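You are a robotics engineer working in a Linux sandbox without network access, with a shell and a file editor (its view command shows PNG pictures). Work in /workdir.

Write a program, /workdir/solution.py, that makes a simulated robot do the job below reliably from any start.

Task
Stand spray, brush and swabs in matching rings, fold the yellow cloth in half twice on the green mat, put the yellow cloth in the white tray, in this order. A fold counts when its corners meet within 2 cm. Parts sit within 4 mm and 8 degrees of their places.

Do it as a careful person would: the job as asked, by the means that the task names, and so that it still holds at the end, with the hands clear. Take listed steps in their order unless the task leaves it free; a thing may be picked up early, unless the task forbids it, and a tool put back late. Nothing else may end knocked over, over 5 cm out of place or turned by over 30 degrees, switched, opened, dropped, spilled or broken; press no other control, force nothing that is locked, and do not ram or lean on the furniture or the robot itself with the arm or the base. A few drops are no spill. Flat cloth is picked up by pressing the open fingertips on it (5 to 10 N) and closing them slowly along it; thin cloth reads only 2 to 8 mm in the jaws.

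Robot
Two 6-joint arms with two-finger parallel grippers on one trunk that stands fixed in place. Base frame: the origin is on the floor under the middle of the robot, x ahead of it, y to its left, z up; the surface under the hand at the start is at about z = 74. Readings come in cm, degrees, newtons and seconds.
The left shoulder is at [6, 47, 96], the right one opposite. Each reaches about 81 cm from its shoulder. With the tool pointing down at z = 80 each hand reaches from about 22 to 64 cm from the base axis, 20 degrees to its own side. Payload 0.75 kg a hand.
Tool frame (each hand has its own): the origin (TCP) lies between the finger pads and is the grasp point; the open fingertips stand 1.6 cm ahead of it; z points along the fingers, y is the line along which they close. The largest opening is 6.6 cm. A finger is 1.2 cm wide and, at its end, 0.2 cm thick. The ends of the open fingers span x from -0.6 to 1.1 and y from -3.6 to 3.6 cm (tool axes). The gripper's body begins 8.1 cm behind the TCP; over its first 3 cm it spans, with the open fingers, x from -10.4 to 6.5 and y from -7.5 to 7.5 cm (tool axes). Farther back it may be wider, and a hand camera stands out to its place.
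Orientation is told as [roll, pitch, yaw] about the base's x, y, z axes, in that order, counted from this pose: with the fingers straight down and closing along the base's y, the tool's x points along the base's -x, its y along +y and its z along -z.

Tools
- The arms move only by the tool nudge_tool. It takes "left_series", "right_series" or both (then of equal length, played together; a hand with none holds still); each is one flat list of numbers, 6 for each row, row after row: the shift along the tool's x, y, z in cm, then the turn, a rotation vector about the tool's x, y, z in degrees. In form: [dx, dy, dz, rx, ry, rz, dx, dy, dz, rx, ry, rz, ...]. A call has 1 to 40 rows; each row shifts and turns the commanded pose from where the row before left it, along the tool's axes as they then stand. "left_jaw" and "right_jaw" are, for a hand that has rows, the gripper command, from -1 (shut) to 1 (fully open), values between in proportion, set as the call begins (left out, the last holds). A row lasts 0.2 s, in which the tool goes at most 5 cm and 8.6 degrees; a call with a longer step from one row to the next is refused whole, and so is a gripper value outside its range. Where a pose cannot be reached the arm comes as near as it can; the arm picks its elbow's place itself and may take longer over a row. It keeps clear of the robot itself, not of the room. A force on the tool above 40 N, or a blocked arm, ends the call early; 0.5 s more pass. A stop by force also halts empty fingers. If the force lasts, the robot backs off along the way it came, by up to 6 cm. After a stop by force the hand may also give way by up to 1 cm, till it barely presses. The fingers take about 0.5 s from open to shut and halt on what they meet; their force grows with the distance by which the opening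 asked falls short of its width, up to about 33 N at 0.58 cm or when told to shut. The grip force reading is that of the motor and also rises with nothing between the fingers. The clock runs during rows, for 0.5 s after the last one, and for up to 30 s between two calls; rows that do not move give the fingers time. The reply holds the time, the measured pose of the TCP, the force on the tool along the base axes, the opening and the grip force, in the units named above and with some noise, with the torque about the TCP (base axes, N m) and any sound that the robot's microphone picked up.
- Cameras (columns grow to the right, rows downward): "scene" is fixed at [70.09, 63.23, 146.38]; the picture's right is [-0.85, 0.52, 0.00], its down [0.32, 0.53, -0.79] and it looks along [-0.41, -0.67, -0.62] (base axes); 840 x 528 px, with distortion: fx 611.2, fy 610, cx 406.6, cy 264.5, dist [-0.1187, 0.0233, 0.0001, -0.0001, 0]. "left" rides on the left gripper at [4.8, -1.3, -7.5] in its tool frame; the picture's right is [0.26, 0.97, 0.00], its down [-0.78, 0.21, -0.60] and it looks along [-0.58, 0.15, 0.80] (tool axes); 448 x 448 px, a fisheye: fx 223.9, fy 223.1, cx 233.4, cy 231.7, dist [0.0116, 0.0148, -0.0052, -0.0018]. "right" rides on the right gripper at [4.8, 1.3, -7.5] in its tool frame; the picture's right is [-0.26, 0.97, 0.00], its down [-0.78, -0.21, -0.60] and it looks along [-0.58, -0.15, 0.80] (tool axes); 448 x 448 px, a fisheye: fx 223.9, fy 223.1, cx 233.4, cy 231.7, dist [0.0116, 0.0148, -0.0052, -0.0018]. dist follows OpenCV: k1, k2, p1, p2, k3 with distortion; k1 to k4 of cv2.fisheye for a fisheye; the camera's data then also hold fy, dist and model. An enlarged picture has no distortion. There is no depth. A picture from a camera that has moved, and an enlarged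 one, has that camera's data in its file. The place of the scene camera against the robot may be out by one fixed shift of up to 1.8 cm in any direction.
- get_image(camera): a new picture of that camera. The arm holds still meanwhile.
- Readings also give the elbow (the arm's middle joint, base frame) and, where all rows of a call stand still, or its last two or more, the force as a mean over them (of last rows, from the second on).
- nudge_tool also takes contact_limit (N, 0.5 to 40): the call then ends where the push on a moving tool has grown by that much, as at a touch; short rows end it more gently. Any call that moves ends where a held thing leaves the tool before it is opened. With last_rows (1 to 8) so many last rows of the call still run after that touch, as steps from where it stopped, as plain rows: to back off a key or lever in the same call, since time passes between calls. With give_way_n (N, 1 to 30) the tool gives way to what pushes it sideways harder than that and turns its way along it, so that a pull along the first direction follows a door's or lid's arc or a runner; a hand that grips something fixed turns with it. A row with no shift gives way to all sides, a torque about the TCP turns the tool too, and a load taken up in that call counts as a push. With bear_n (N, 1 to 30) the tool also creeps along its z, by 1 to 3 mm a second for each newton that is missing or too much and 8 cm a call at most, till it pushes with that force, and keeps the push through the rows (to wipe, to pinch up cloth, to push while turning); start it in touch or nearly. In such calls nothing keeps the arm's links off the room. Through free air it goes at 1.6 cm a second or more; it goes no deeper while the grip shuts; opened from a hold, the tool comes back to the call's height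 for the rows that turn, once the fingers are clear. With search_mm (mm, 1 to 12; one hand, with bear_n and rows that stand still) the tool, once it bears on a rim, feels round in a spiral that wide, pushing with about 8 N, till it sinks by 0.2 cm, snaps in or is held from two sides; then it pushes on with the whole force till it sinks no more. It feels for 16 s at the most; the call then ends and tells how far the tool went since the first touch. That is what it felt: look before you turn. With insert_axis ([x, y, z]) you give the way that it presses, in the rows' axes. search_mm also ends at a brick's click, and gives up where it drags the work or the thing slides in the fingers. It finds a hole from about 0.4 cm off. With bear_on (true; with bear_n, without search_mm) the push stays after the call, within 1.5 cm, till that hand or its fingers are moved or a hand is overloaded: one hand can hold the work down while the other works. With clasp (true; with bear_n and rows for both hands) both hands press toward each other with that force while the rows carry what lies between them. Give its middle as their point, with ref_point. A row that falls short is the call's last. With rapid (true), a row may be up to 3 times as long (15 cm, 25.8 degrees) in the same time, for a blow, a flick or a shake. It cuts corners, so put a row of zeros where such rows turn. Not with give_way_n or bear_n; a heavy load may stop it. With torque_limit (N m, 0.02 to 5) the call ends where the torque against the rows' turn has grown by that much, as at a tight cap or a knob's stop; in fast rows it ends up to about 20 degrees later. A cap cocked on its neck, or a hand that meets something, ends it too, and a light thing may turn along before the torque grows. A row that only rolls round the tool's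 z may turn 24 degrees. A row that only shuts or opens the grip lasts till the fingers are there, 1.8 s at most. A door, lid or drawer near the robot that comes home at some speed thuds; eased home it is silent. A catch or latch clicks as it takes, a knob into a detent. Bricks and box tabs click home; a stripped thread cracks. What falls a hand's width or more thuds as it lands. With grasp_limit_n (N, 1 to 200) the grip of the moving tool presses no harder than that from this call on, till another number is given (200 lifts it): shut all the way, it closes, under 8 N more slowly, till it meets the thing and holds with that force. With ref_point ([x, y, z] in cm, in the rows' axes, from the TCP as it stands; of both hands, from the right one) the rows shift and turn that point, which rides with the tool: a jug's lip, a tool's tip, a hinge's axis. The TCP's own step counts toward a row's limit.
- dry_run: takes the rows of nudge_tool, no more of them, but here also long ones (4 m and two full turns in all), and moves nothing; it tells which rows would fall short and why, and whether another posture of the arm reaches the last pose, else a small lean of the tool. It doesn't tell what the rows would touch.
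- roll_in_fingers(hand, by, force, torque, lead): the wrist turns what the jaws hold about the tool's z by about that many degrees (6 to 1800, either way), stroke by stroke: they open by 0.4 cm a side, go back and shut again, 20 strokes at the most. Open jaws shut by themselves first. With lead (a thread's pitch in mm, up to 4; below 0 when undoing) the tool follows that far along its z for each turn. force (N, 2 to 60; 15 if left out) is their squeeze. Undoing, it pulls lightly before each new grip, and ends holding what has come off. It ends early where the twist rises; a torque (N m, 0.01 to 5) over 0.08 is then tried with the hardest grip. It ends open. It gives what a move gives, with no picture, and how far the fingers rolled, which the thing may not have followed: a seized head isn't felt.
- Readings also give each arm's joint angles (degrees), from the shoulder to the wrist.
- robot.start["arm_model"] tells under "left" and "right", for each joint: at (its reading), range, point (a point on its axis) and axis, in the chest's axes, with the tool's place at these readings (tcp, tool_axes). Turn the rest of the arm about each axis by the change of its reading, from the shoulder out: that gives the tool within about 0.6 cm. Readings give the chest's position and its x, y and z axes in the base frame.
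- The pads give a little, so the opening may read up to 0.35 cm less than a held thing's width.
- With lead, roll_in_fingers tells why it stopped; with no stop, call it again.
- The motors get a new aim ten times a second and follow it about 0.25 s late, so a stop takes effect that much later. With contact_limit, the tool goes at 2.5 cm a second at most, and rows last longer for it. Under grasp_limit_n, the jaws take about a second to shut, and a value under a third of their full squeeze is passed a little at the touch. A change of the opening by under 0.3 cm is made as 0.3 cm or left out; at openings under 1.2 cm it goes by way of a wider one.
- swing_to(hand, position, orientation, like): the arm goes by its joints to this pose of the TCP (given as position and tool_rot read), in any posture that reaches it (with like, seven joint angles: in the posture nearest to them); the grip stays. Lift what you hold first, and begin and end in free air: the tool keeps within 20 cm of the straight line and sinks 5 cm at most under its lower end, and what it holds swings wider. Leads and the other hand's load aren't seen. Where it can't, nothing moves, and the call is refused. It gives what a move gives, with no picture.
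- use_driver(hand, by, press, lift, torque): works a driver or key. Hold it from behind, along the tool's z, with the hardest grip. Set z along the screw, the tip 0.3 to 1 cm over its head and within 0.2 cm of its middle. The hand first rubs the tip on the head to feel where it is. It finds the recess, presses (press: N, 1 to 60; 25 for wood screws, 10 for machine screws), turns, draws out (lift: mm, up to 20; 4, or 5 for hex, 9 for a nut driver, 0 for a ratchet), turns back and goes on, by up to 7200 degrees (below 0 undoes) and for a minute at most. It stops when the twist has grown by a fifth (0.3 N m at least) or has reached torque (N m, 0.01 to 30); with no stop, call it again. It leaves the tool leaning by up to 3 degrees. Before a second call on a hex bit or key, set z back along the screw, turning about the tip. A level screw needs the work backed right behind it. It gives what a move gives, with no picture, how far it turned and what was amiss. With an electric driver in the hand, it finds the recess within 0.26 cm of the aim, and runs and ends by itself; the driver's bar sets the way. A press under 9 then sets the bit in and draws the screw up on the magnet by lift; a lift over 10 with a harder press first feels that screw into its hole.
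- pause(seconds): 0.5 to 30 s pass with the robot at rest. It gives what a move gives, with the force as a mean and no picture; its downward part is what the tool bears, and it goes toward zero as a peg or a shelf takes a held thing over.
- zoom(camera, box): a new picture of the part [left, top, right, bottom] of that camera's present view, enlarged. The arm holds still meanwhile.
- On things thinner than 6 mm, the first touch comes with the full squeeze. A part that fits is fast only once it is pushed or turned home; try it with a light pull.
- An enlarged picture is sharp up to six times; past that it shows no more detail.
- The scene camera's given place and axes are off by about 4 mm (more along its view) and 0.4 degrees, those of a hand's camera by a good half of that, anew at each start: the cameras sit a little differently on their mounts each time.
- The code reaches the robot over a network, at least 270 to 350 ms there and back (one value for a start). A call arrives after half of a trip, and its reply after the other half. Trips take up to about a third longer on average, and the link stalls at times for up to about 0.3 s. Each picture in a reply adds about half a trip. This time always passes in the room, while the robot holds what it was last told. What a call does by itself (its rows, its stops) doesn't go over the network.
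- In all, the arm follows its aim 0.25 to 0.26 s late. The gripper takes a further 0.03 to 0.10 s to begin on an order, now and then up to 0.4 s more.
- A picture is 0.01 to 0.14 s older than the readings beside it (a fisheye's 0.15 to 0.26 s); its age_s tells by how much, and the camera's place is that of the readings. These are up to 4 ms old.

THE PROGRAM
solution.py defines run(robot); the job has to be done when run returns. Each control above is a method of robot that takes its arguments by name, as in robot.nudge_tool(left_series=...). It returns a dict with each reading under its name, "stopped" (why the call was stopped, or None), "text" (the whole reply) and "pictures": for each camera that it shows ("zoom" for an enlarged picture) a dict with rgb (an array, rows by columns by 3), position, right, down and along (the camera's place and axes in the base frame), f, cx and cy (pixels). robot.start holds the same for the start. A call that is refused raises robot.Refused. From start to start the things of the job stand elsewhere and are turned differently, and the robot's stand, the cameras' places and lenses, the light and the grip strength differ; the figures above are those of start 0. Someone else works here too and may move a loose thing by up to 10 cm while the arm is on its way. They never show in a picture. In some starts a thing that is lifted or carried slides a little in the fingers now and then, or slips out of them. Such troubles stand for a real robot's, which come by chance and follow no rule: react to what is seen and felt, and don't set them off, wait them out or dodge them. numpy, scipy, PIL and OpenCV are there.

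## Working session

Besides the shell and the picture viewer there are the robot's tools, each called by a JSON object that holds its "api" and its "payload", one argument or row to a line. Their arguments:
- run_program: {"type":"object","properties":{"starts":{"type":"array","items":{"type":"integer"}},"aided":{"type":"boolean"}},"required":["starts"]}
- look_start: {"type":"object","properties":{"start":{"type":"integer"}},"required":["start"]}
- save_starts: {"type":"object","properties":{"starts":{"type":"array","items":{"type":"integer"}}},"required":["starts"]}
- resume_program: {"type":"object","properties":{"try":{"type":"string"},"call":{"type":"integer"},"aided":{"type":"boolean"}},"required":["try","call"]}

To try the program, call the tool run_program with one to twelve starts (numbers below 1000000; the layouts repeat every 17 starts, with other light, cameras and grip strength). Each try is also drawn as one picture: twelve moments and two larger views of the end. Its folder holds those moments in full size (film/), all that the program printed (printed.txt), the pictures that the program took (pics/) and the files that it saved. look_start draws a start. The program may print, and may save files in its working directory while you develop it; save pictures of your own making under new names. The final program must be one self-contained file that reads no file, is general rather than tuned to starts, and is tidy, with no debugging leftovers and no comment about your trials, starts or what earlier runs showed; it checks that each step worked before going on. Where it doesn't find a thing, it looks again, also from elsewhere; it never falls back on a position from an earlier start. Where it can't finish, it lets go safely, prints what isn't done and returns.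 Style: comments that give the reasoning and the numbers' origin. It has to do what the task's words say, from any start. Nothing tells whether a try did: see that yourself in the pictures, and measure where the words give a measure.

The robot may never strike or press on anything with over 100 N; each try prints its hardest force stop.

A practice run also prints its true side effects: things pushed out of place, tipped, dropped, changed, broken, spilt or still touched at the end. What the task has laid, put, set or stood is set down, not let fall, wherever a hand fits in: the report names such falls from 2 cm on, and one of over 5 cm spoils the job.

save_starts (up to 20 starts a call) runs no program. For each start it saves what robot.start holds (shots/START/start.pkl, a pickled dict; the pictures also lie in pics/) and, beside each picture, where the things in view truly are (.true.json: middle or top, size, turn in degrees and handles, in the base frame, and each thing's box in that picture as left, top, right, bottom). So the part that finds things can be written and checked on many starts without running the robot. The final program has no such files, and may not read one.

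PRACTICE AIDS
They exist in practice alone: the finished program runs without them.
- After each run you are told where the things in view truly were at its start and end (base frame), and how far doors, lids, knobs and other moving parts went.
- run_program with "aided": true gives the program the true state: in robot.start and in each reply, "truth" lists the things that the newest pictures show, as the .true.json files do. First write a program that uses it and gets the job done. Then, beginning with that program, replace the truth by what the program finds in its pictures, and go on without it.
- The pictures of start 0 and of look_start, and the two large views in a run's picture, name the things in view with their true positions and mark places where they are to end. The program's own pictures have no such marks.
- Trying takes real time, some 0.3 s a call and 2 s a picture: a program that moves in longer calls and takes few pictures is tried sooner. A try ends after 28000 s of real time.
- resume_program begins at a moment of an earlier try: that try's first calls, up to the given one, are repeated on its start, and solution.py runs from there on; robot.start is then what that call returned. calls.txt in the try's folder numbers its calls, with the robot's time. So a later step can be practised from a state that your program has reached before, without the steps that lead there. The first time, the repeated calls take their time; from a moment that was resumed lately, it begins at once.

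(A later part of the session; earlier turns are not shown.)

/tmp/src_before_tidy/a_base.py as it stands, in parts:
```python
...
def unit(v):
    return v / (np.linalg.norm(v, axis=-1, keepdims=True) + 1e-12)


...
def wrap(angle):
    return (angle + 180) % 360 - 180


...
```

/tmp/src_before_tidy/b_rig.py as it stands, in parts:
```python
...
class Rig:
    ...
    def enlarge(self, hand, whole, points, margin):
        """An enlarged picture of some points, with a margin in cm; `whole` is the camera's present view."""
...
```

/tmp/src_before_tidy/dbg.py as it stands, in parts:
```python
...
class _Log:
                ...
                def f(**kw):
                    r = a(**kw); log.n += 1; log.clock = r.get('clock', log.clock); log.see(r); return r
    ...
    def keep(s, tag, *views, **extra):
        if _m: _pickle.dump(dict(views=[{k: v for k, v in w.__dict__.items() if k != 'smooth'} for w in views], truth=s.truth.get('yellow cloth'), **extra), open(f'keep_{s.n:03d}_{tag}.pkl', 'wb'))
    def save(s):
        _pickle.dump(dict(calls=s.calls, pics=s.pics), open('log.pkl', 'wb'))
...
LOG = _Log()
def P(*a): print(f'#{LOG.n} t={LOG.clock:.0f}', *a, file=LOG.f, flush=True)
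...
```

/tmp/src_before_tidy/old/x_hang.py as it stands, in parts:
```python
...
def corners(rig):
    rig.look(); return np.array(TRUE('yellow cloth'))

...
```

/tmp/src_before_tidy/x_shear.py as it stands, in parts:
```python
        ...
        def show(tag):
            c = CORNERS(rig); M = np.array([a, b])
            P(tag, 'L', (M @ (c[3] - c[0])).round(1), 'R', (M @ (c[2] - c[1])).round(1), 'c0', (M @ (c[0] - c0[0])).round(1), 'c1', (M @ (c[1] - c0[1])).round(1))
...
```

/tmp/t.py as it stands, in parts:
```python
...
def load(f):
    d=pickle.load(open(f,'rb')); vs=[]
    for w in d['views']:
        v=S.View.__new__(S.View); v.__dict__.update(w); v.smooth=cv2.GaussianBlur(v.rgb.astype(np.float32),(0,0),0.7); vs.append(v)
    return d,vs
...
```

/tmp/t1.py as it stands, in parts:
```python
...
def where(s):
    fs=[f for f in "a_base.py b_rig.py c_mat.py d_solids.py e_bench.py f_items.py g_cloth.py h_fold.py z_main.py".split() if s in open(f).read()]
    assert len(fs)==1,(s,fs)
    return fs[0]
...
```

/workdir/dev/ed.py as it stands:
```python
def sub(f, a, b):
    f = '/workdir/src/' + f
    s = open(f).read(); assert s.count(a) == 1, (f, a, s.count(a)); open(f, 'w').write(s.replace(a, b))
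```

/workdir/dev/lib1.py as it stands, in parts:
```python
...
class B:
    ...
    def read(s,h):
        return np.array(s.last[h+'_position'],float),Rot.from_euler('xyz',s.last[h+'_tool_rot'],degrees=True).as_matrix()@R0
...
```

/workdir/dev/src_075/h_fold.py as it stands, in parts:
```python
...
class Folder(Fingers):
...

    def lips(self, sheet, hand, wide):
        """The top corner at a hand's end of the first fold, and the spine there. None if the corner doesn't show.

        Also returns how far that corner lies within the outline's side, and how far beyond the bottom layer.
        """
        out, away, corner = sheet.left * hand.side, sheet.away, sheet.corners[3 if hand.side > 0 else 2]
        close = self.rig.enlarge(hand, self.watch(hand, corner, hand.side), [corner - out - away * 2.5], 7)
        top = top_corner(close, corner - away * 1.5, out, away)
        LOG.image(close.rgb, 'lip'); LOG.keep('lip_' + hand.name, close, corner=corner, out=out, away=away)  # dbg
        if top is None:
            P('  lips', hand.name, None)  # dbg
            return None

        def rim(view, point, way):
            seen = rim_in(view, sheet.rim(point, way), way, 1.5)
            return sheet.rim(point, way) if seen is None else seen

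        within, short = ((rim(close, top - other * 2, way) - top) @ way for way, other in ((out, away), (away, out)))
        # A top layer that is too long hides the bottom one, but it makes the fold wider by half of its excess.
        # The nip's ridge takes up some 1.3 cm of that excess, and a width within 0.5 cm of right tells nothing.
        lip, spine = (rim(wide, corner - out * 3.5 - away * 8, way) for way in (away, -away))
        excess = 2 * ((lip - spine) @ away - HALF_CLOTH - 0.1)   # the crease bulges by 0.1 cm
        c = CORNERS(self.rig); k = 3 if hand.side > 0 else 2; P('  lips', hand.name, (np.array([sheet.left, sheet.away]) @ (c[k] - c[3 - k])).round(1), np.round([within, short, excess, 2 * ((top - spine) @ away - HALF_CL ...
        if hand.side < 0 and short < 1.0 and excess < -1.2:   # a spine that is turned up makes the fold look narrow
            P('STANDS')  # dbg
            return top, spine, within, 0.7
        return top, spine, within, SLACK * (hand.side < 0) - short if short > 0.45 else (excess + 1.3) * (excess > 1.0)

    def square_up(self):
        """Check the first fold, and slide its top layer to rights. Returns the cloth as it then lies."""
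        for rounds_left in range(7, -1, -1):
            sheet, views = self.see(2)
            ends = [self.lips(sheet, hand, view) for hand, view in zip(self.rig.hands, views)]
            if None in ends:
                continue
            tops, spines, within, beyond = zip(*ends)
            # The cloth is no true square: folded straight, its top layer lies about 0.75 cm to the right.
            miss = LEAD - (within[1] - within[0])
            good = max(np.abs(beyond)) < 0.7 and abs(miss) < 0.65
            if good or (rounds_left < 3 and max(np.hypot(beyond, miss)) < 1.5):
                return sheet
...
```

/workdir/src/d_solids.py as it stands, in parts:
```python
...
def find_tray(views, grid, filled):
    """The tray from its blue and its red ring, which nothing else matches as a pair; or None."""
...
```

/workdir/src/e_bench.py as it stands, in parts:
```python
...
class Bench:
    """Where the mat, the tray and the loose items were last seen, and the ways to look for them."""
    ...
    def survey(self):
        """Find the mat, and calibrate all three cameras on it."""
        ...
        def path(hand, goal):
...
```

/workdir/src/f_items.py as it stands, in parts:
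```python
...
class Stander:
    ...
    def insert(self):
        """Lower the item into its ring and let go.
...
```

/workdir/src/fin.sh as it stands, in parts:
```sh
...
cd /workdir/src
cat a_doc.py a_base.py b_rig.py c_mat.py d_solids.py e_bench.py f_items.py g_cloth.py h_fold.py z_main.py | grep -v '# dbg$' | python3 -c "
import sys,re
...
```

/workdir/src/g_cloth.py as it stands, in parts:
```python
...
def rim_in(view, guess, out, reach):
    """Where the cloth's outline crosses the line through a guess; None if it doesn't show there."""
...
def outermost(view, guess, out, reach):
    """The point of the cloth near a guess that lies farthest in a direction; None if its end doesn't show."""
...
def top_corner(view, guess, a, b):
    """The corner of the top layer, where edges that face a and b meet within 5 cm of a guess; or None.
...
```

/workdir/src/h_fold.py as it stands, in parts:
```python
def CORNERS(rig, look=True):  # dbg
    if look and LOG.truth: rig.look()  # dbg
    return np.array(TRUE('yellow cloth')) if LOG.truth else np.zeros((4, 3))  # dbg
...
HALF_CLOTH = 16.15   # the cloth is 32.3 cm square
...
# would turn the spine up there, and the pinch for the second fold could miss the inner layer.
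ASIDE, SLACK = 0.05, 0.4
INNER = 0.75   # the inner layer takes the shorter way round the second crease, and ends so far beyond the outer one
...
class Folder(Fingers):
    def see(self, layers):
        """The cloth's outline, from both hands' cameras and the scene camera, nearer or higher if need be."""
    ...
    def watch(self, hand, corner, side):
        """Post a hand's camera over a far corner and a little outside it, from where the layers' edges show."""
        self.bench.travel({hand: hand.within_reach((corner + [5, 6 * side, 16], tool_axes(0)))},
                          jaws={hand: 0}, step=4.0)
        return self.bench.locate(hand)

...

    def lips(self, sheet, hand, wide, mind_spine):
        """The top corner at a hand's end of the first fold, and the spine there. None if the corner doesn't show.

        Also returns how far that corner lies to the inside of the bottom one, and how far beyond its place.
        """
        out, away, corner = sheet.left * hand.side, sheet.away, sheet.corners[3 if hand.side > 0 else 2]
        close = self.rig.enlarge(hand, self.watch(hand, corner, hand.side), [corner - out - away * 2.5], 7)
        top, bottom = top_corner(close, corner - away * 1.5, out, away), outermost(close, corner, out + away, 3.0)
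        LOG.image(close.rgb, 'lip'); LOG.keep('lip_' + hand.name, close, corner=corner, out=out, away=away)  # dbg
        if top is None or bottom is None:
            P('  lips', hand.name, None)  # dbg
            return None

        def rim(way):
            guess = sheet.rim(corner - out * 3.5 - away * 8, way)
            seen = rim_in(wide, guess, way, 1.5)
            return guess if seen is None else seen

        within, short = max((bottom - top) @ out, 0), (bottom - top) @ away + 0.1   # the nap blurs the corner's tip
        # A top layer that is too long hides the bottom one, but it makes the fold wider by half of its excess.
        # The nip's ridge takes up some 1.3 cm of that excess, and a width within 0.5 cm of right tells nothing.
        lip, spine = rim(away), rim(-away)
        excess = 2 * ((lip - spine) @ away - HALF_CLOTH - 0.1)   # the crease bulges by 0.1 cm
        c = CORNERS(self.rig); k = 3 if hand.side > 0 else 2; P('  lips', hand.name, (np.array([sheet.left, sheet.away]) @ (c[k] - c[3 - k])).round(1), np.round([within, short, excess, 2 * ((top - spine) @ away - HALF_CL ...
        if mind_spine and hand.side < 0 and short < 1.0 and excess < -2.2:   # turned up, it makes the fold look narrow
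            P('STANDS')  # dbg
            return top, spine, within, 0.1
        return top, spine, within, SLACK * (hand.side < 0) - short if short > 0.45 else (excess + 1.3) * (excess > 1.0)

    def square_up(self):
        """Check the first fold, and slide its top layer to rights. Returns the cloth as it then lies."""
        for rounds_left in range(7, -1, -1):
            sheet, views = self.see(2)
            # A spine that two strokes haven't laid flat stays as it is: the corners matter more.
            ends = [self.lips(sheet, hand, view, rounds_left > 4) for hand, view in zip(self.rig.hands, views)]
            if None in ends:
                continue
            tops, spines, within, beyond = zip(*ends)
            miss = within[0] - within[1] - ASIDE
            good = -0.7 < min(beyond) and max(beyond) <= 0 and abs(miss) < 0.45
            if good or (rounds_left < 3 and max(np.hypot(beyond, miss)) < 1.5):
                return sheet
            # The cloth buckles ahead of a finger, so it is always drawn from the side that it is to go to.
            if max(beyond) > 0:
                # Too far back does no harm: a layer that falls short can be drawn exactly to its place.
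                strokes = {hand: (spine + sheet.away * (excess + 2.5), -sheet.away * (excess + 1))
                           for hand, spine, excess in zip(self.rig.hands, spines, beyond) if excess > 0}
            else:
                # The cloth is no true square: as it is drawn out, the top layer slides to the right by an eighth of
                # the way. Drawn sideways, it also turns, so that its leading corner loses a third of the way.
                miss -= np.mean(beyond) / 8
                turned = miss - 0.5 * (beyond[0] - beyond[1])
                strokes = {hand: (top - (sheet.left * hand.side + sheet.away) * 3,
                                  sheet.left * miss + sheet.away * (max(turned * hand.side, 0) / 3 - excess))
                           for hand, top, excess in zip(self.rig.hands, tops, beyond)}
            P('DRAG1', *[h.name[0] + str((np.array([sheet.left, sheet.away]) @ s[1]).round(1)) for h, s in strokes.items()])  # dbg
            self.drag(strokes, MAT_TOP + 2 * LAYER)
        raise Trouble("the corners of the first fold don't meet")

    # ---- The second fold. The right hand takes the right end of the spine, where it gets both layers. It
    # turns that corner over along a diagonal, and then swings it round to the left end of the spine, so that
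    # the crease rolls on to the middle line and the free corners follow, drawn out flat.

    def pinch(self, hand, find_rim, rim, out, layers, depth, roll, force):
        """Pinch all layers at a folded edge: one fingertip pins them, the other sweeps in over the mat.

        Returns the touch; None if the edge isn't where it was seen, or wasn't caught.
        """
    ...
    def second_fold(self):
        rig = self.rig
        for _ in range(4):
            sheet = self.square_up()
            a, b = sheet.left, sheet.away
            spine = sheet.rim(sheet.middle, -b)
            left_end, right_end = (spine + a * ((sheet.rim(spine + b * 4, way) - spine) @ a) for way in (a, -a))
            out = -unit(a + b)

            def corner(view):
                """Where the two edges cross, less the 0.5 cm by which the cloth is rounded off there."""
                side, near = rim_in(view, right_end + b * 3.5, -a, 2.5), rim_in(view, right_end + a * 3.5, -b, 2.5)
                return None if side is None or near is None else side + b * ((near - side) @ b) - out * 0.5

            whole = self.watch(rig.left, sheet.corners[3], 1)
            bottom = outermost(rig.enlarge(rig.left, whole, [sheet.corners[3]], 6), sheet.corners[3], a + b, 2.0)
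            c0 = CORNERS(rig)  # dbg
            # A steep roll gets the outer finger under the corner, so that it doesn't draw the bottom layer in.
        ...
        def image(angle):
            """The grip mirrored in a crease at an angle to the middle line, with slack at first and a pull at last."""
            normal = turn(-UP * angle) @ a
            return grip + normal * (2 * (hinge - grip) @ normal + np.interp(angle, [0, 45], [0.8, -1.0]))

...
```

```bash
cd /workdir/src; sed -n '/    def lips/,/# ---- The second fold/p' h_fold.py | grep -n "dbg" | cut -c1-330; cat > /tmp/t3.py <<'EOF'
import sys,re
sys.path.insert(0,'../dev')
from ed import sub
s=open('h_fold.py').read()
i=s.index("    def lips(self"); j=s.index("    # ---- The second fold.")
new='''    def lips(self, sheet, hand, wide):
        """The top corner at a hand's end of the first fold, and the spine there. None if the corner doesn't show.

        Also returns how far that corner lies inside and short of the bottom one, and the fold's excess width.
        """
        out, away, corner = sheet.left * hand.side, sheet.away, sheet.corners[3 if hand.side > 0 else 2]
        close = self.rig.enlarge(hand, self.watch(hand, corner, hand.side), [corner - out - away * 2.5], 7)
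        top, bottom = top_corner(close, corner - away * 1.5, out, away), outermost(close, corner, out + away, 3.0)
        LOG.image(close.rgb, 'lip'); LOG.keep('lip_' + hand.name, close, corner=corner, out=out, away=away)  # dbg
        if top is None or bottom is None:
            P('  lips', hand.name, None)  # dbg
            return None

        def rim(way):
            guess = sheet.rim(corner - out * 3.5 - away * 8, way)
            seen = rim_in(wide, guess, way, 1.5)
            return guess if seen is None else seen

        within, short = max((bottom - top) @ out, 0), (bottom - top) @ away + 0.1   # the nap blurs the corner's tip
        lip, spine = rim(away), rim(-away)
        c = CORNERS(self.rig); k = 3 if hand.side > 0 else 2; P('  lips', hand.name, (np.array([sheet.left, sheet.away]) @ (c[k] - c[3 - k])).round(1), np.round([within, short, 2 * ((lip - spine) @ away - HALF_CLOTH - 0.1), 0], 1))  # dbg
        return top, spine, within, short, (lip - spine) @ away - HALF_CLOTH - 0.1   # the crease bulges by 0.1 cm

    def square_up(self):
        """Check the first fold and slide its top layer to rights. Returns the cloth, and whether its spine curls."""
        ease = 0
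        for rounds_left in range(7, -1, -1):
            sheet, views = self.see(2)
            ends = [self.lips(sheet, hand, view) for hand, view in zip(self.rig.hands, views)]
            if any(end is None for end in ends):
                continue
            tops, spines, within, short, wider = map(np.array, zip(*ends))
            # A spine that curls over at the right end makes the fold look narrow; the layer then needs more ease.
            curls = wider[1] < -1.1
            ease = max(ease, 0.2 * curls)
            # A top layer that is too long hides the bottom one, but it makes the fold wider by half of its excess.
            # The nip's ridge takes up some 1.3 cm of that excess, and a width within 0.5 cm of right tells nothing.
            beyond = np.where(short > 0.45, np.minimum([0, SLACK + ease] - short, 0), (2 * wider + 1.3) * (wider > 0.5))
            if curls and short[1] < 0.7:   # taut, the curl keeps the inner layer out of the next pinch: stroke it back
                P('STANDS')  # dbg
                beyond[1] = 0.1
            miss = within[0] - within[1] - ASIDE - ease
            good = -0.7 < min(beyond) and max(beyond) <= 0 and abs(miss) < 0.45
            if good or (rounds_left < 3 and max(np.hypot(beyond, miss)) < 1.5):
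                return sheet, curls
'''
old=s[i:j]
k=old.index("            # The cloth buckles ahead")
s=s[:i]+new+old[k:]+s[j:]
open('h_fold.py','w').write(s)
sub('h_fold.py',"            sheet = self.square_up()\n","            sheet, curls = self.square_up()\n")
sub('h_fold.py',"""            out = -unit(a + b)

""","""            out, deeper = -unit(a + b), 1.2 * curls   # under a curled spine, the inner layer begins farther in

""")
sub('h_fold.py',"""                return None if side is None or near is None else side + b * ((near - side) @ b) - out * 0.5
""","""                if side is None or near is None:
                    return None
                return side + b * ((near - side) @ b + deeper) - out * 0.5
""")
sub('h_fold.py',"ASIDE, SLACK = 0.05, 0.4","ASIDE, SLACK = 0.3, 0.4")
EOF
python3 /tmp/t3.py; cat > x_curl.py <<'EOF'
V = dict(bias=np.zeros(2))
def run(robot):
    robot = LOG.wrap(robot)
    bench = Bench(robot); f = Folder(bench); rig = bench.rig
    try:
        bench.survey()
        bench.find_tray()
        def once():
            del f.square_up; return f.see(2)[0], True
        f.square_up = once
        f.second_fold()
    except Trouble as trouble:
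        P('Trouble', trouble)
    except Exception:
        import traceback; P('Error', traceback.format_exc()[-900:].replace('\n', ' '))
    LOG.save()
EOF
./mk.sh b_rig.py c_mat.py d_solids.py e_bench.py f_items.py g_cloth.py h_fold.py x_curl.py; cd ..; sed -n 106,113p runs/095_start100216/calls.txt; for s in 089_start100162 089_start100167; do grep -h "SEE 2" runs/$s/out.txt | tail -1; done; sed -n 182,186p runs/089_start100162/calls.txt;  sed -n 211,215p runs/089_start100167/calls.txt
```

```text
9:        LOG.image(close.rgb, 'lip'); LOG.keep('lip_' + hand.name, close, corner=corner, out=out, away=away)  # dbg
11:            P('  lips', hand.name, None)  # dbg
24:        c = CORNERS(self.rig); k = 3 if hand.side > 0 else 2; P('  lips', hand.name, (np.array([sheet.left, sheet.away]) @ (c[k] - c[3 - k])).round(1), np.round([within, short, excess, 2 * ((top - spine) @ away - HALF_CLOTH)], 1))  # dbg
26:            P('STANDS')  # dbg
56:            P('DRAG1', *[h.name[0] + str((np.array([sheet.left, sheet.away]) @ s[1]).round(1)) for h, s in strokes.items()])  # dbg
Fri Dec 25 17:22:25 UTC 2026
106 179.1 s nudge_tool
107 180.2 s nudge_tool
108 181.9 s nudge_tool
109 185.4 s nudge_tool
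110 185.8 s get_image
111 186.3 s get_image
112 186.9 s get_image
113 189.4 s nudge_tool
#184 t=317 SEE 2 [16.55 32.48] [37.25 -1.08] 5.2
#213 t=379 SEE 2 [16.45 32.47] [36.65  6.71] 2.0
182 317.0 s get_image
183 317.6 s get_image
184 318.1 s get_image
185 320.6 s nudge_tool
186 320.9 s get_image
211 379.4 s get_image
212 379.9 s get_image
213 380.5 s get_image
214 383.1 s nudge_tool
215 383.4 s get_image
```

{"api": "resume_program", "payload": {
  "try": "095_start100216",
  "call": 112,
  "aided": true
}}

```text
start 100216: the program ran to its end; ended at 301 s after 72 calls; force stops 0; side effects: none; picture: runs/096_start100216/film.png
truly, at the start (base frame, cm): screen spray middle [67.2, -24.4, 79.6], turned -13.0 degrees; dust brush middle [61.3, -25.4, 78.2], turned -84.0 degrees; swab tube middle [62.6, -31.8, 78.0], turned 173.0 degrees; yellow cloth middle [46.0, 10.0, 74.3], its own corners [[29.6, 26.9, 74.3], [29.3, -5.4, 74.3], [61.6, -6.2, 74.3], [61.8, 26.1, 74.3]], 100% lying open; green mat top [47.3, 8.0, 74.2], turned 90.0 degrees; white tray top [39.1, -25.0, 74.4], turned 90.0 degrees; white tray middle [41.8, -25.0, 75.7], turned -90.0 degrees; battery cell middle [42.8, -43.0, 75.5], turned 90.0 degrees; battery cell middle [38.8, -43.0, 75.5], turned 90.0 degrees; battery cell middle [46.8, -43.0, 75.5], turned -90.0 degrees; battery cell middle [34.8, -43.0, 75.5], turned -90.0 degrees; cell rest middle [44.8, -43.0, 74.5], turned -90.0 degrees; battery cell middle [50.8, -43.0, 75.5], turned -90.0 degrees; battery cell middle [54.8, -43.0, 75.5], turned 90.0 degrees
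truly, at the end (base frame, cm): screen spray middle [67.2, -24.4, 79.6], turned -13.0 degrees; dust brush middle [61.3, -25.4, 78.2], turned -84.0 degrees; swab tube middle [62.6, -31.8, 78.0], turned 173.0 degrees; yellow cloth middle [37.4, 15.3, 75.0], its own corners [[44.3, 23.1, 74.3], [44.6, 23.0, 74.6], [45.2, 17.8, 74.6], [44.2, 23.4, 74.4]], 25% lying open; green mat top [47.3, 8.0, 74.2], turned 90.0 degrees; white tray top [39.1, -25.0, 74.4], turned 90.0 degrees; white tray middle [41.8, -25.0, 75.7], turned -90.0 degrees; battery cell middle [34.8, -43.0, 75.5], turned -90.0 degrees; battery cell middle [38.8, -43.0, 75.5], turned 90.0 degrees; battery cell middle [42.8, -43.0, 75.5], turned 90.0 degrees; port board middle [48.8, 58.8, 75.6], turned -90.0 degrees; loudspeaker middle [54.7, 58.8, 75.7], turned -90.0 degrees; cell rest middle [44.8, -43.0, 74.5], turned -90.0 degrees; battery cell middle [46.8, -43.0, 75.5], turned -90.0 degrees; battery cell middle [50.8, -43.0, 75.5], turned -90.0 degrees; vibration motor middle [54.7, 62.8, 75.7], turned -90.0 degrees
```

{"api": "resume_program", "payload": {
  "try": "089_start100162",
  "call": 184,
  "aided": true
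}}

```text
start 100162: the program ran to its end; ended at 412 s after 59 calls; force stops 0; side effects: none; picture: runs/097_start100162/film.png
truly, at the start (base frame, cm): screen spray middle [65.6, -42.1, 79.6], turned 99.0 degrees; dust brush middle [62.4, -29.7, 78.2], turned -149.0 degrees; swab tube middle [59.4, -42.3, 78.0], turned 51.0 degrees; yellow cloth middle [46.4, 0.3, 74.3], its own corners [[29.2, 16.6, 74.3], [30.3, -15.7, 74.3], [62.6, -15.3, 74.3], [61.5, 17.0, 74.3]], 100% lying open; green mat top [47.3, -2.0, 74.2], turned 90.0 degrees; white tray top [39.1, -35.0, 74.4], turned 90.0 degrees; white tray middle [41.8, -35.0, 75.7], turned -90.0 degrees; battery cell middle [38.8, -53.0, 75.5], turned 90.0 degrees; battery cell middle [34.8, -53.0, 75.5], turned -90.0 degrees; battery cell middle [42.8, -53.0, 75.5], turned 90.0 degrees; battery cell middle [46.8, -53.0, 75.5], turned -90.0 degrees; cell rest middle [44.8, -53.0, 74.5], turned -90.0 degrees; battery cell middle [50.8, -53.0, 75.5], turned -90.0 degrees; battery cell middle [54.8, -53.0, 75.5], turned 90.0 degrees
truly, at the end (base frame, cm): screen spray middle [52.0, -28.6, 80.0], turned 137.0 degrees; dust brush middle [51.9, -35.2, 78.6], turned -170.0 degrees; swab tube middle [51.9, -41.3, 78.4], turned 88.0 degrees; yellow cloth middle [37.3, 8.4, 74.8], its own corners [[44.4, 16.0, 74.3], [44.2, 16.0, 74.8], [44.1, 17.3, 74.6], [43.9, 17.3, 74.3]], 27% lying open; green mat top [47.3, -2.0, 74.2], turned 90.0 degrees; white tray top [39.1, -35.0, 74.4], turned 90.0 degrees; white tray middle [41.8, -35.0, 75.7], turned -90.0 degrees; port board middle [48.8, 48.8, 75.6], turned -90.0 degrees; battery cell middle [34.8, -53.0, 75.5], turned -90.0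 degrees; loudspeaker middle [54.7, 48.8, 75.7], turned -90.0 degrees; battery cell middle [38.8, -53.0, 75.5], turned 90.0 degrees; battery cell middle [42.8, -53.0, 75.5], turned 90.0 degrees; cell rest middle [44.8, -53.0, 74.5], turned -90.0 degrees; battery cell middle [46.8, -53.0, 75.5], turned -90.0 degrees; vibration motor middle [54.7, 52.8, 75.7], turned -90.0 degrees; module rest middle [53.3, 53.0, 74.7], turned -90.0 degrees
```

{"api": "resume_program", "payload": {
  "try": "089_start100167",
  "call": 213,
  "aided": true
}}

```text
start 100167: the program ran to its end; ended at 474 s after 59 calls; force stops 0; side effects: none; picture: runs/098_start100167/film.png
truly, at the start (base frame, cm): screen spray middle [63.0, -22.0, 79.6], turned 85.0 degrees; dust brush middle [58.3, -20.8, 78.2], turned 3.0 degrees; swab tube middle [67.3, -28.1, 78.0], turned 127.0 degrees; yellow cloth middle [45.0, 7.6, 74.3], its own corners [[26.7, 22.7, 74.3], [30.0, -9.4, 74.3], [62.2, -6.9, 74.3], [58.9, 25.3, 74.3]], 100% lying open; green mat top [47.3, 8.0, 74.2], turned 90.0 degrees; white tray top [39.1, -25.0, 74.4], turned 90.0 degrees; white tray middle [41.8, -25.0, 75.7], turned -90.0 degrees; battery cell middle [34.8, -43.0, 75.5], turned -90.0 degrees; battery cell middle [38.8, -43.0, 75.5], turned 90.0 degrees; battery cell middle [42.8, -43.0, 75.5], turned 90.0 degrees; battery cell middle [46.8, -43.0, 75.5], turned -90.0 degrees; cell rest middle [44.8, -43.0, 74.5], turned -90.0 degrees; battery cell middle [50.8, -43.0, 75.5], turned -90.0 degrees; battery cell middle [54.8, -43.0, 75.5], turned 90.0 degrees
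truly, at the end (base frame, cm): screen spray middle [51.9, -18.6, 80.0], turned 135.0 degrees; dust brush middle [52.0, -25.3, 78.6], turned -49.0 degrees; swab tube middle [51.9, -31.5, 78.4], turned 157.0 degrees; yellow cloth middle [36.9, 16.1, 74.8], its own corners [[44.2, 23.6, 74.3], [43.9, 23.8, 74.8], [43.8, 24.8, 74.5], [43.5, 24.7, 74.3]], 27% lying open; green mat top [47.3, 8.0, 74.2], turned 90.0 degrees; white tray top [39.1, -25.0, 74.4], turned 90.0 degrees; white tray middle [41.8, -25.0, 75.7], turned -90.0 degrees; battery cell middle [34.8, -43.0, 75.5], turned -90.0 degrees; battery cell middle [38.8, -43.0, 75.5], turned 90.0 degrees; port board middle [48.8, 58.8, 75.6], turned -90.0 degrees; battery cell middle [42.8, -43.0, 75.5], turned 90.0 degrees; loudspeaker middle [54.7, 58.8, 75.7], turned -90.0 degrees; cell rest middle [44.8, -43.0, 74.5], turned -90.0 degrees; battery cell middle [46.8, -43.0, 75.5], turned -90.0 degrees; battery cell middle [50.8, -43.0, 75.5], turned -90.0 degrees; vibration motor middle [54.7, 62.8, 75.7], turned -90.0 degrees
```

```bash
cd /workdir; for d in runs/096_* runs/097_* runs/098_*; do echo "== $d"; grep -h "SEE\|rim\|SHEAR\|PINCHED\| TOP a\|Trouble\|Error" $d/out.txt | cut -c1-120; done; ls runs/096_start100216/pics | grep png | tr '\n' ' '
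```

```text
== runs/096_start100216
#12 t=202 SEE 2 [16.1  32.03] [37.38  6.24] 4.2
#18 t=212   rim [1.75 0.13]
#26 t=226 PINCHED -20 0.2 d 2.2
#27 t=226 SHEAR (1.8, 2, 30, 4) [-0.1 -0. ] [0. 0.] [ 0.4 -0.1]
#31 t=237 TOP a [-0.2 -7.7 -3.5] b [-0.1  1.4  0.7] z [0.  1.3] max 7.9 c0 [44.3 23.1 74.3]
#34 t=240 TOP a [-0.2 -6.4 -1.8] b [-0.2  0.7 -0.2] z [0.2 0.6] max 6.4 c0 [44.3 23.1 74.3]
#37 t=243 TOP a [-0.2 -6.  -1.3] b [-0.2  0.6 -0.5] z [0.2 0.5] max 6.0 c0 [44.3 23.1 74.3]
#48 t=260 TOP a [-0.1 -5.7 -1.1] b [-0.2  0.4 -0.3] z [0.3 0.3] max 5.8 c0 [44.3 23.1 74.3]
#60 t=279 TOP a [-0.1 -5.6 -0.5] b [-0.2  0.4 -0.1] z [0.3 0.4] max 5.7 c0 [44.3 23.1 74.3]
#72 t=298 TOP a [ 0.3 -5.4 -0.1] b [-0.1  0.5  0.3] z [0.3 0.3] max 5.7 c0 [44.3 23.1 74.3]
== runs/097_start100162
#12 t=334 SEE 2 [16.5  32.61] [37.2  -0.98] 5.0
#18 t=343   rim [1.65 0.09]
#26 t=357 PINCHED -16 0.25 d 2.2
#27 t=357 SHEAR (1.8, 2, 30, 4) [-0.1 -0.1] [-0.   0.1] [ 0.4 -0.2]
#31 t=368 TOP a [ 0.3 -2.8 -4.2] b [-0.6  1.   1. ] z [0.2 0.3] max 4.7 c0 [44.4 16.1 74.3]
#34 t=371 TOP a [ 0.3 -1.  -2.3] b [-0.6 -0.1 -0. ] z [0.4 0.5] max 2.7 c0 [44.4 16.1 74.3]
#37 t=374 TOP a [ 0.3 -0.  -1.4] b [-0.6 -0.6 -0.3] z [0.4 0.5] max 1.7 c0 [44.4 16.1 74.3]
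#48 t=391 TOP a [ 0.4  0.2 -1. ] b [-0.6 -0.6 -0.8] z [0.4 0.5] max 1.5 c0 [44.4 16.  74.3]
#59 t=410 TOP a [1.3 1.3 0. ] b [-0.4 -0.2 -0.2] z [0.3 0.5] max 1.4 c0 [44.4 16.  74.3]
== runs/098_start100167
#12 t=395 SEE 2 [16.48 32.5 ] [36.63  6.79] 2.0
#18 t=404   rim [1.7  0.01]
#26 t=419 PINCHED -22 0.31 d 2.3
#27 t=419 SHEAR (1.8, 2, 30, 4) [ 0.  -0.1] [-0.2  0.1] [ 0.6 -0.4]
#31 t=430 TOP a [ 0.3 -1.1 -1.8] b [-0.5  2.3  2.3] z [2.3 1.9] max 4.0 c0 [44.2 23.7 74.3]
#34 t=433 TOP a [ 0.3 -0.1 -1. ] b [-0.6  0.8  0.9] z [2.  1.8] max 2.6 c0 [44.2 23.7 74.3]
#37 t=436 TOP a [ 0.4  0.4 -0.5] b [-0.6 -0.6 -0.5] z [1.6 1.4] max 1.8 c0 [44.2 23.6 74.3]
#48 t=454 TOP a [ 0.4  0.5 -0.7] b [-0.6 -0.3 -0.3] z [0.3 0.5] max 1.2 c0 [44.2 23.6 74.3]
#59 t=472 TOP a [1.1 1.2 0.2] b [-0.7 -0.4 -0.3] z [0.2 0.5] max 1.3 c0 [44.2 23.6 74.3]
137_scene.png 138_scene.png 140_left.png 141_right.png 142_scene.png 144_right.png 145_scene.png 147_left.png 148_right.png 149_scene.png 151_left.png 152_zoom.png 153_scene.png 155_right.png 165_scene.png 168_zoom.png 169_scene.png 171_zoom.png 172_scene.png 174_zoom.png 175_scene.png 185_left.png 186_zoom.png 187_scene.png 189_left.png 198_left.png 199_zoom.png 200_scene.png 202_left.png 211_left.png 212_zoom.png 213_scene.png 
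```

```bash
cd /workdir; python3 - <<'EOF'
from PIL import Image, ImageDraw
import json,numpy as np
d='runs/096_start100216/pics/'
W=Image.new('RGB',(600*3,600))
im=Image.open(d+'155_right.png').convert('RGB').crop((130,100,350,320)).resize((600,600),Image.LANCZOS); W.paste(im,(0,0))
for i,(n,p,r) in enumerate((('165_scene',[33,-7,75],45),('169_scene',[35,15,75],90))):
    im=Image.open(d+n+'.png').convert('RGB'); c=json.load(open(d+n+'.json'))
    p=np.array(p)-c['position']; u=c['cx']+c['f']*(p@c['right'])/(p@c['along']); v=c['cy']+c['f']*(p@c['down'])/(p@c['along'])
    im=im.crop((int(u-r),int(v-r),int(u+r),int(v+r))).resize((600,600),Image.LANCZOS); W.paste(im,(600*(i+1),0))
W.save('/tmp/a.png')
EOF
```

```text
(no output)
```

View /tmp/a.png

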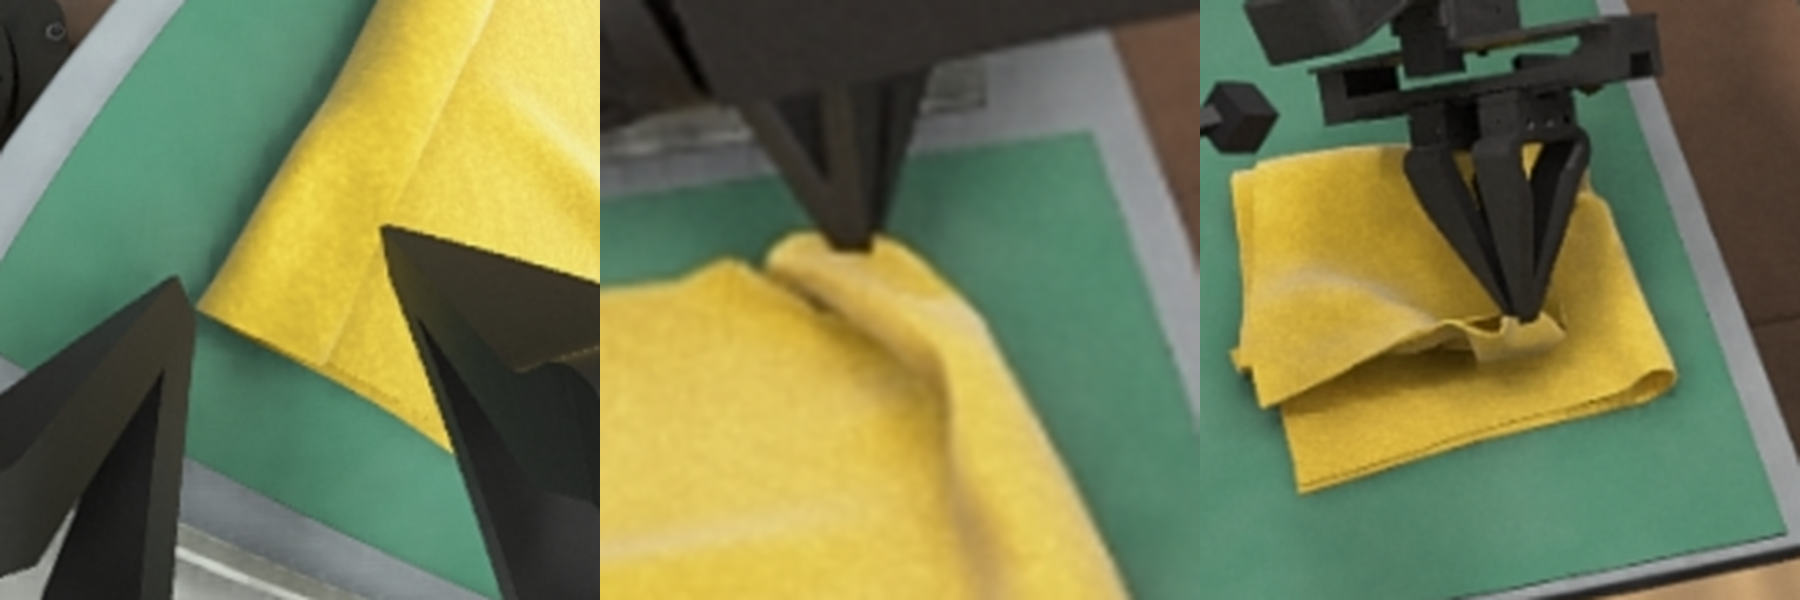

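```bash
cd /workdir/src; cat > /tmp/t4.py <<'EOF'
import sys,re
sys.path.insert(0,'../dev')
from ed import sub
F='h_fold.py'
sub(F,'Returns the cloth, and whether its spine curls."""','Returns the cloth, and its spine\'s curl."""')
sub(F,"""            curls = wider[1] < -1.1
            ease = max(ease, 0.2 * curls)
""","""            curl = min(-wider[1], 2.8) if wider[1] < -1.1 else 0
            ease = 0.2 if curl else ease
""")
sub(F,"if curls and short[1] < 0.7:","if curl and short[1] < 0.7:")
sub(F,"return sheet, curls","return sheet, curl")
sub(F,"sheet, curls = self.square_up()","sheet, curl = self.square_up()")
sub(F,"""            out, deeper = -unit(a + b), 1.2 * curls   # under a curled spine, the inner layer begins farther in
""","""            out = -unit(a + b)
""")
sub(F,"""                return side + b * ((near - side) @ b + deeper) - out * 0.5
""","""                return side + b * ((near - side) @ b + curl) - out * 0.5   # under a curl, the inner layer lies deeper
""")
sub('x_curl.py',"f.see(2)[0], True","f.see(2)[0], 2.5")
EOF
python3 /tmp/t4.py; ./mk.sh b_rig.py c_mat.py d_solids.py e_bench.py f_items.py g_cloth.py h_fold.py x_curl.py
```

```text
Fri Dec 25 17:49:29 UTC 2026
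```

{"api": "resume_program", "payload": {
  "try": "095_start100216",
  "call": 112,
  "aided": true
}}

```text
start 100216: the program ran to its end; ended at 283 s after 67 calls; force stops 0; side effects: none; picture: runs/099_start100216/film.png
truly, at the start (base frame, cm): screen spray middle [67.2, -24.4, 79.6], turned -13.0 degrees; dust brush middle [61.3, -25.4, 78.2], turned -84.0 degrees; swab tube middle [62.6, -31.8, 78.0], turned 173.0 degrees; yellow cloth middle [46.0, 10.0, 74.3], its own corners [[29.6, 26.9, 74.3], [29.3, -5.4, 74.3], [61.6, -6.2, 74.3], [61.8, 26.1, 74.3]], 100% lying open; green mat top [47.3, 8.0, 74.2], turned 90.0 degrees; white tray top [39.1, -25.0, 74.4], turned 90.0 degrees; white tray middle [41.8, -25.0, 75.7], turned -90.0 degrees; battery cell middle [42.8, -43.0, 75.5], turned 90.0 degrees; battery cell middle [38.8, -43.0, 75.5], turned 90.0 degrees; battery cell middle [46.8, -43.0, 75.5], turned -90.0 degrees; battery cell middle [34.8, -43.0, 75.5], turned -90.0 degrees; cell rest middle [44.8, -43.0, 74.5], turned -90.0 degrees; battery cell middle [50.8, -43.0, 75.5], turned -90.0 degrees; battery cell middle [54.8, -43.0, 75.5], turned 90.0 degrees
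truly, at the end (base frame, cm): screen spray middle [67.2, -24.4, 79.6], turned -13.0 degrees; dust brush middle [61.3, -25.4, 78.2], turned -84.0 degrees; swab tube middle [62.6, -31.8, 78.0], turned 173.0 degrees; yellow cloth middle [37.6, 13.1, 74.7], its own corners [[44.3, 23.1, 74.3], [48.6, 14.2, 74.3], [46.8, 18.4, 74.4], [44.1, 22.9, 74.5]], 31% lying open; green mat top [47.3, 8.0, 74.2], turned 90.0 degrees; white tray top [39.1, -25.0, 74.4], turned 90.0 degrees; white tray middle [41.8, -25.0, 75.7], turned -90.0 degrees; battery cell middle [34.8, -43.0, 75.5], turned -90.0 degrees; battery cell middle [38.8, -43.0, 75.5], turned 90.0 degrees; port board middle [48.8, 58.8, 75.6], turned -90.0 degrees; loudspeaker middle [54.7, 58.8, 75.7], turned -90.0 degrees; battery cell middle [42.8, -43.0, 75.5], turned 90.0 degrees; cell rest middle [44.8, -43.0, 74.5], turned -90.0 degrees; battery cell middle [46.8, -43.0, 75.5], turned -90.0 degrees; vibration motor middle [54.7, 62.8, 75.7], turned -90.0 degrees; battery cell middle [50.8, -43.0, 75.5], turned -90.0 degrees
```

```bash
cd /workdir; for d in runs/099_*; do echo "== $d"; grep -h "SEE\|rim\|SHEAR\|PINCHED\| TOP a\|Trouble\|Error" $d/out.txt | cut -c1-120; done
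```

```text
== runs/099_start100216
#12 t=202 SEE 2 [16.1  32.05] [37.37  6.23] 4.2
#18 t=212   rim [3.04 0.23]
#26 t=226 PINCHED -20 0.26 d 2.2
#27 t=226 SHEAR (1.8, 2, 30, 4) [0. 0.] [ 0.  -0.1] [ 0.4 -0.1]
#31 t=237 TOP a [ -0.3  -6.4 -11. ] b [-0.1  3.1  4.2] z [0. 0.] max 11.8 c0 [44.3 23.1 74.3]
#34 t=240 TOP a [-0.2 -4.9 -9.3] b [-0.2  2.1  3.7] z [0.1 0. ] max 10.0 c0 [44.3 23.1 74.3]
#36 t=240 TOP a [-0.2 -4.9 -9.3] b [-0.2  2.1  3.7] z [0.1 0. ] max 10.0 c0 [44.3 23.1 74.3]
#47 t=263 TOP a [-0.2 -4.9 -9.2] b [-0.2  2.1  3.6] z [0.1 0. ] max 9.9 c0 [44.3 23.1 74.3]
#49 t=263 TOP a [-0.2 -4.9 -9.2] b [-0.2  2.1  3.6] z [0.1 0. ] max 9.9 c0 [44.3 23.1 74.3]
#53 t=268 TOP a [-0.2 -4.9 -9.2] b [-0.2  2.1  3.6] z [0.1 0. ] max 9.9 c0 [44.3 23.1 74.3]
#55 t=268 TOP a [-0.2 -4.9 -9.2] b [-0.2  2.1  3.6] z [0.1 0. ] max 9.9 c0 [44.3 23.1 74.3]
#59 t=274 TOP a [-0.2 -4.9 -9.2] b [-0.2  2.1  3.6] z [0.1 0. ] max 9.9 c0 [44.3 23.1 74.3]
#61 t=274 TOP a [-0.2 -4.9 -9.2] b [-0.2  2.1  3.6] z [0.1 0. ] max 9.9 c0 [44.3 23.1 74.3]
#65 t=279 TOP a [-0.2 -4.9 -9.2] b [-0.2  2.1  3.6] z [0.1 0. ] max 9.9 c0 [44.3 23.1 74.3]
#67 t=279 TOP a [-0.2 -4.9 -9.2] b [-0.2  2.1  3.6] z [0.1 0. ] max 9.9 c0 [44.3 23.1 74.3]
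#67 t=279 Trouble the four corners of the cloth were not seen
```

```bash
cd /workdir/src; cat > /tmp/t5.py <<'EOF'
import sys,re
sys.path.insert(0,'../dev')
from ed import sub
F='h_fold.py'
sub(F,'''"""Check the first fold and slide its top layer to rights. Returns the cloth, and its spine's curl."""''','"""Check the first fold, and slide its top layer to rights. Returns the cloth as it then lies."""')
sub(F,"""            curl = min(-wider[1], 2.8) if wider[1] < -1.1 else 0
            ease = 0.2 if curl else ease
""","""            curls = wider[1] < -1.1
            ease = 0.2 if curls else ease
""")
sub(F,"if curl and short[1] < 0.7:","if curls and short[1] < 0.7:")
sub(F,"return sheet, curl","return sheet")
sub(F,"sheet, curl = self.square_up()","sheet = self.square_up()")
sub(F,"""                if side is None or near is None:
                    return None
                return side + b * ((near - side) @ b + curl) - out * 0.5   # under a curl, the inner layer lies deeper
""","""                return None if side is None or near is None else side + b * ((near - side) @ b) - out * 0.5
""")
sub('x_curl.py',"""        def once():
            del f.square_up; return f.see(2)[0], 2.5
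        f.square_up = once
""","")
EOF
python3 /tmp/t5.py; ./mk.sh b_rig.py c_mat.py d_solids.py e_bench.py f_items.py g_cloth.py h_fold.py x_curl.py; grep "SEE 2" ../runs/095_start100215/out.txt | head -2
```

```text
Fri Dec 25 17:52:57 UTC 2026
#32 t=64 SEE 2 [17.13 33.26] [35.49  6.54] -1.6
#52 t=91 SEE 2 [16.19 32.13] [36.59  6.59] 1.5
```

{"api": "resume_program", "payload": {
  "try": "095_start100216",
  "call": 112,
  "aided": true
}}

```text
start 100216: the program ran to its end; ended at 315 s after 83 calls; force stops 0; side effects: none; picture: runs/100_start100216/film.png
truly, at the start (base frame, cm): screen spray middle [67.2, -24.4, 79.6], turned -13.0 degrees; dust brush middle [61.3, -25.4, 78.2], turned -84.0 degrees; swab tube middle [62.6, -31.8, 78.0], turned 173.0 degrees; yellow cloth middle [46.0, 10.0, 74.3], its own corners [[29.6, 26.9, 74.3], [29.3, -5.4, 74.3], [61.6, -6.2, 74.3], [61.8, 26.1, 74.3]], 100% lying open; green mat top [47.3, 8.0, 74.2], turned 90.0 degrees; white tray top [39.1, -25.0, 74.4], turned 90.0 degrees; white tray middle [41.8, -25.0, 75.7], turned -90.0 degrees; battery cell middle [42.8, -43.0, 75.5], turned 90.0 degrees; battery cell middle [38.8, -43.0, 75.5], turned 90.0 degrees; battery cell middle [46.8, -43.0, 75.5], turned -90.0 degrees; battery cell middle [34.8, -43.0, 75.5], turned -90.0 degrees; cell rest middle [44.8, -43.0, 74.5], turned -90.0 degrees; battery cell middle [50.8, -43.0, 75.5], turned -90.0 degrees; battery cell middle [54.8, -43.0, 75.5], turned 90.0 degrees
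truly, at the end (base frame, cm): screen spray middle [67.2, -24.4, 79.6], turned -13.0 degrees; dust brush middle [61.3, -25.4, 78.2], turned -84.0 degrees; swab tube middle [62.6, -31.8, 78.0], turned 173.0 degrees; yellow cloth middle [36.7, 15.4, 74.8], its own corners [[44.3, 23.1, 74.3], [44.1, 23.1, 74.7], [42.7, 24.4, 74.4], [43.9, 23.1, 74.5]], 27% lying open; green mat top [47.3, 8.0, 74.2], turned 90.0 degrees; white tray top [39.1, -25.0, 74.4], turned 90.0 degrees; white tray middle [41.8, -25.0, 75.7], turned -90.0 degrees; battery cell middle [34.8, -43.0, 75.5], turned -90.0 degrees; battery cell middle [38.8, -43.0, 75.5], turned 90.0 degrees; battery cell middle [42.8, -43.0, 75.5], turned 90.0 degrees; port board middle [48.8, 58.8, 75.6], turned -90.0 degrees; loudspeaker middle [54.7, 58.8, 75.7], turned -90.0 degrees; cell rest middle [44.8, -43.0, 74.5], turned -90.0 degrees; battery cell middle [46.8, -43.0, 75.5], turned -90.0 degrees; battery cell middle [50.8, -43.0, 75.5], turned -90.0 degrees; vibration motor middle [54.7, 62.8, 75.7], turned -90.0 degrees
```

```bash
cd /workdir; for d in runs/100_*; do echo "== $d"; grep -h " lips \|DRAG1\|SHEAR\|PINCHED\| TOP a\|Trouble\|Error" $d/out.txt | cut -c1-120; done
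```

```text
== runs/100_start100216
#16 t=206   lips left [-0.3 -0.1] [ 0.1  0.1 -0.7  0. ]
#20 t=210   lips right [ 0.4 -0.1] [ 0.   0.2 -5.2  0. ]
#20 t=210 DRAG1 r[ 0.  -1.1]
#35 t=234   lips left [-0.5 -0.1] [ 0.6  0.2 -0.7  0. ]
#39 t=238   lips right [-0.5 -1.2] [ 0.   1.3 -4.5  0. ]
#53 t=261 PINCHED -20 0.29 d 2.2
#54 t=261 SHEAR (1.8, 2, 30, 4) [0. 0.] [ 0.  -0.1] [-0.5 -1.2]
#58 t=273 TOP a [-0.5 -0.4 -2. ] b [-0.2 -0.3  1. ] z [1.8 0.9] max 2.4 c0 [44.3 23.1 74.3]
#61 t=276 TOP a [-0.5  0.2 -1.4] b [-0.3 -1.5 -0.1] z [1.5 0.8] max 2.2 c0 [44.3 23.1 74.3]
#72 t=294 TOP a [-0.5  0.5 -1.3] b [-0.2 -1.3  0.1] z [0.3 0.4] max 2.3 c0 [44.3 23.1 74.3]
#83 t=312 TOP a [0.  1.4 0. ] b [-0.4 -1.5 -0.2] z [0.1 0.4] max 2.1 c0 [44.3 23.1 74.3]
```

```bash
cd /workdir; ls src; cat src/fin.sh; cat src/b.sh; wc -l src/*.py
```

```text
a_base.py
a_doc.py
b.sh
b_rig.py
c.sh
c_mat.py
d_solids.py
dbg.py
e_bench.py
f_items.py
fin.sh
g_cloth.py
h_fold.py
mk.sh
old
x_all.py
x_curl.py
x_drop.py
x_even.py
x_look.py
x_nip.py
x_nip2.py
x_shear.py
x_sq.py
x_swing.py
x_tilt.py
x_tmp.py
x_undo.py
z_cloth.py
z_items.py
z_main.py
#!/bin/bash
cd /workdir/src
cat a_doc.py a_base.py b_rig.py c_mat.py d_solids.py e_bench.py f_items.py g_cloth.py h_fold.py z_main.py | grep -v '# dbg$' | python3 -c "
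import sys,re
s=sys.stdin.read()
s=re.sub(r'\n+# -{20,}', lambda m:'\n\n\n'+m[0].lstrip('\n'), s)
s=re.sub(r'\n\n\n    def ', '\n\n    def ', s)
open('/workdir/solution.py','w').write(s.rstrip()+'\n')"
cd /workdir; python3 dev/lint.py
#!/bin/bash
cd /workdir/src; ./mk.sh b_rig.py c_mat.py d_solids.py e_bench.py f_items.py g_cloth.py h_fold.py z_main.py; python3 -c "import ast;ast.parse(open('/workdir/solution.py').read());print('ok')"; python3 -m pyflakes ../solution.py 2>&1 | head
   187 src/a_base.py
     6 src/a_doc.py
   261 src/b_rig.py
   110 src/c_mat.py
   340 src/d_solids.py
    61 src/dbg.py
   190 src/e_bench.py
   376 src/f_items.py
   320 src/g_cloth.py
   408 src/h_fold.py
   191 src/x_all.py
    13 src/x_curl.py
    22 src/x_drop.py
    29 src/x_even.py
    23 src/x_look.py
    29 src/x_nip.py
    21 src/x_nip2.py
    35 src/x_shear.py
    20 src/x_sq.py
   156 src/x_swing.py
    19 src/x_tilt.py
    29 src/x_tmp.py
    16 src/x_undo.py
    13 src/z_cloth.py
    12 src/z_items.py
    30 src/z_main.py
  2917 total
```

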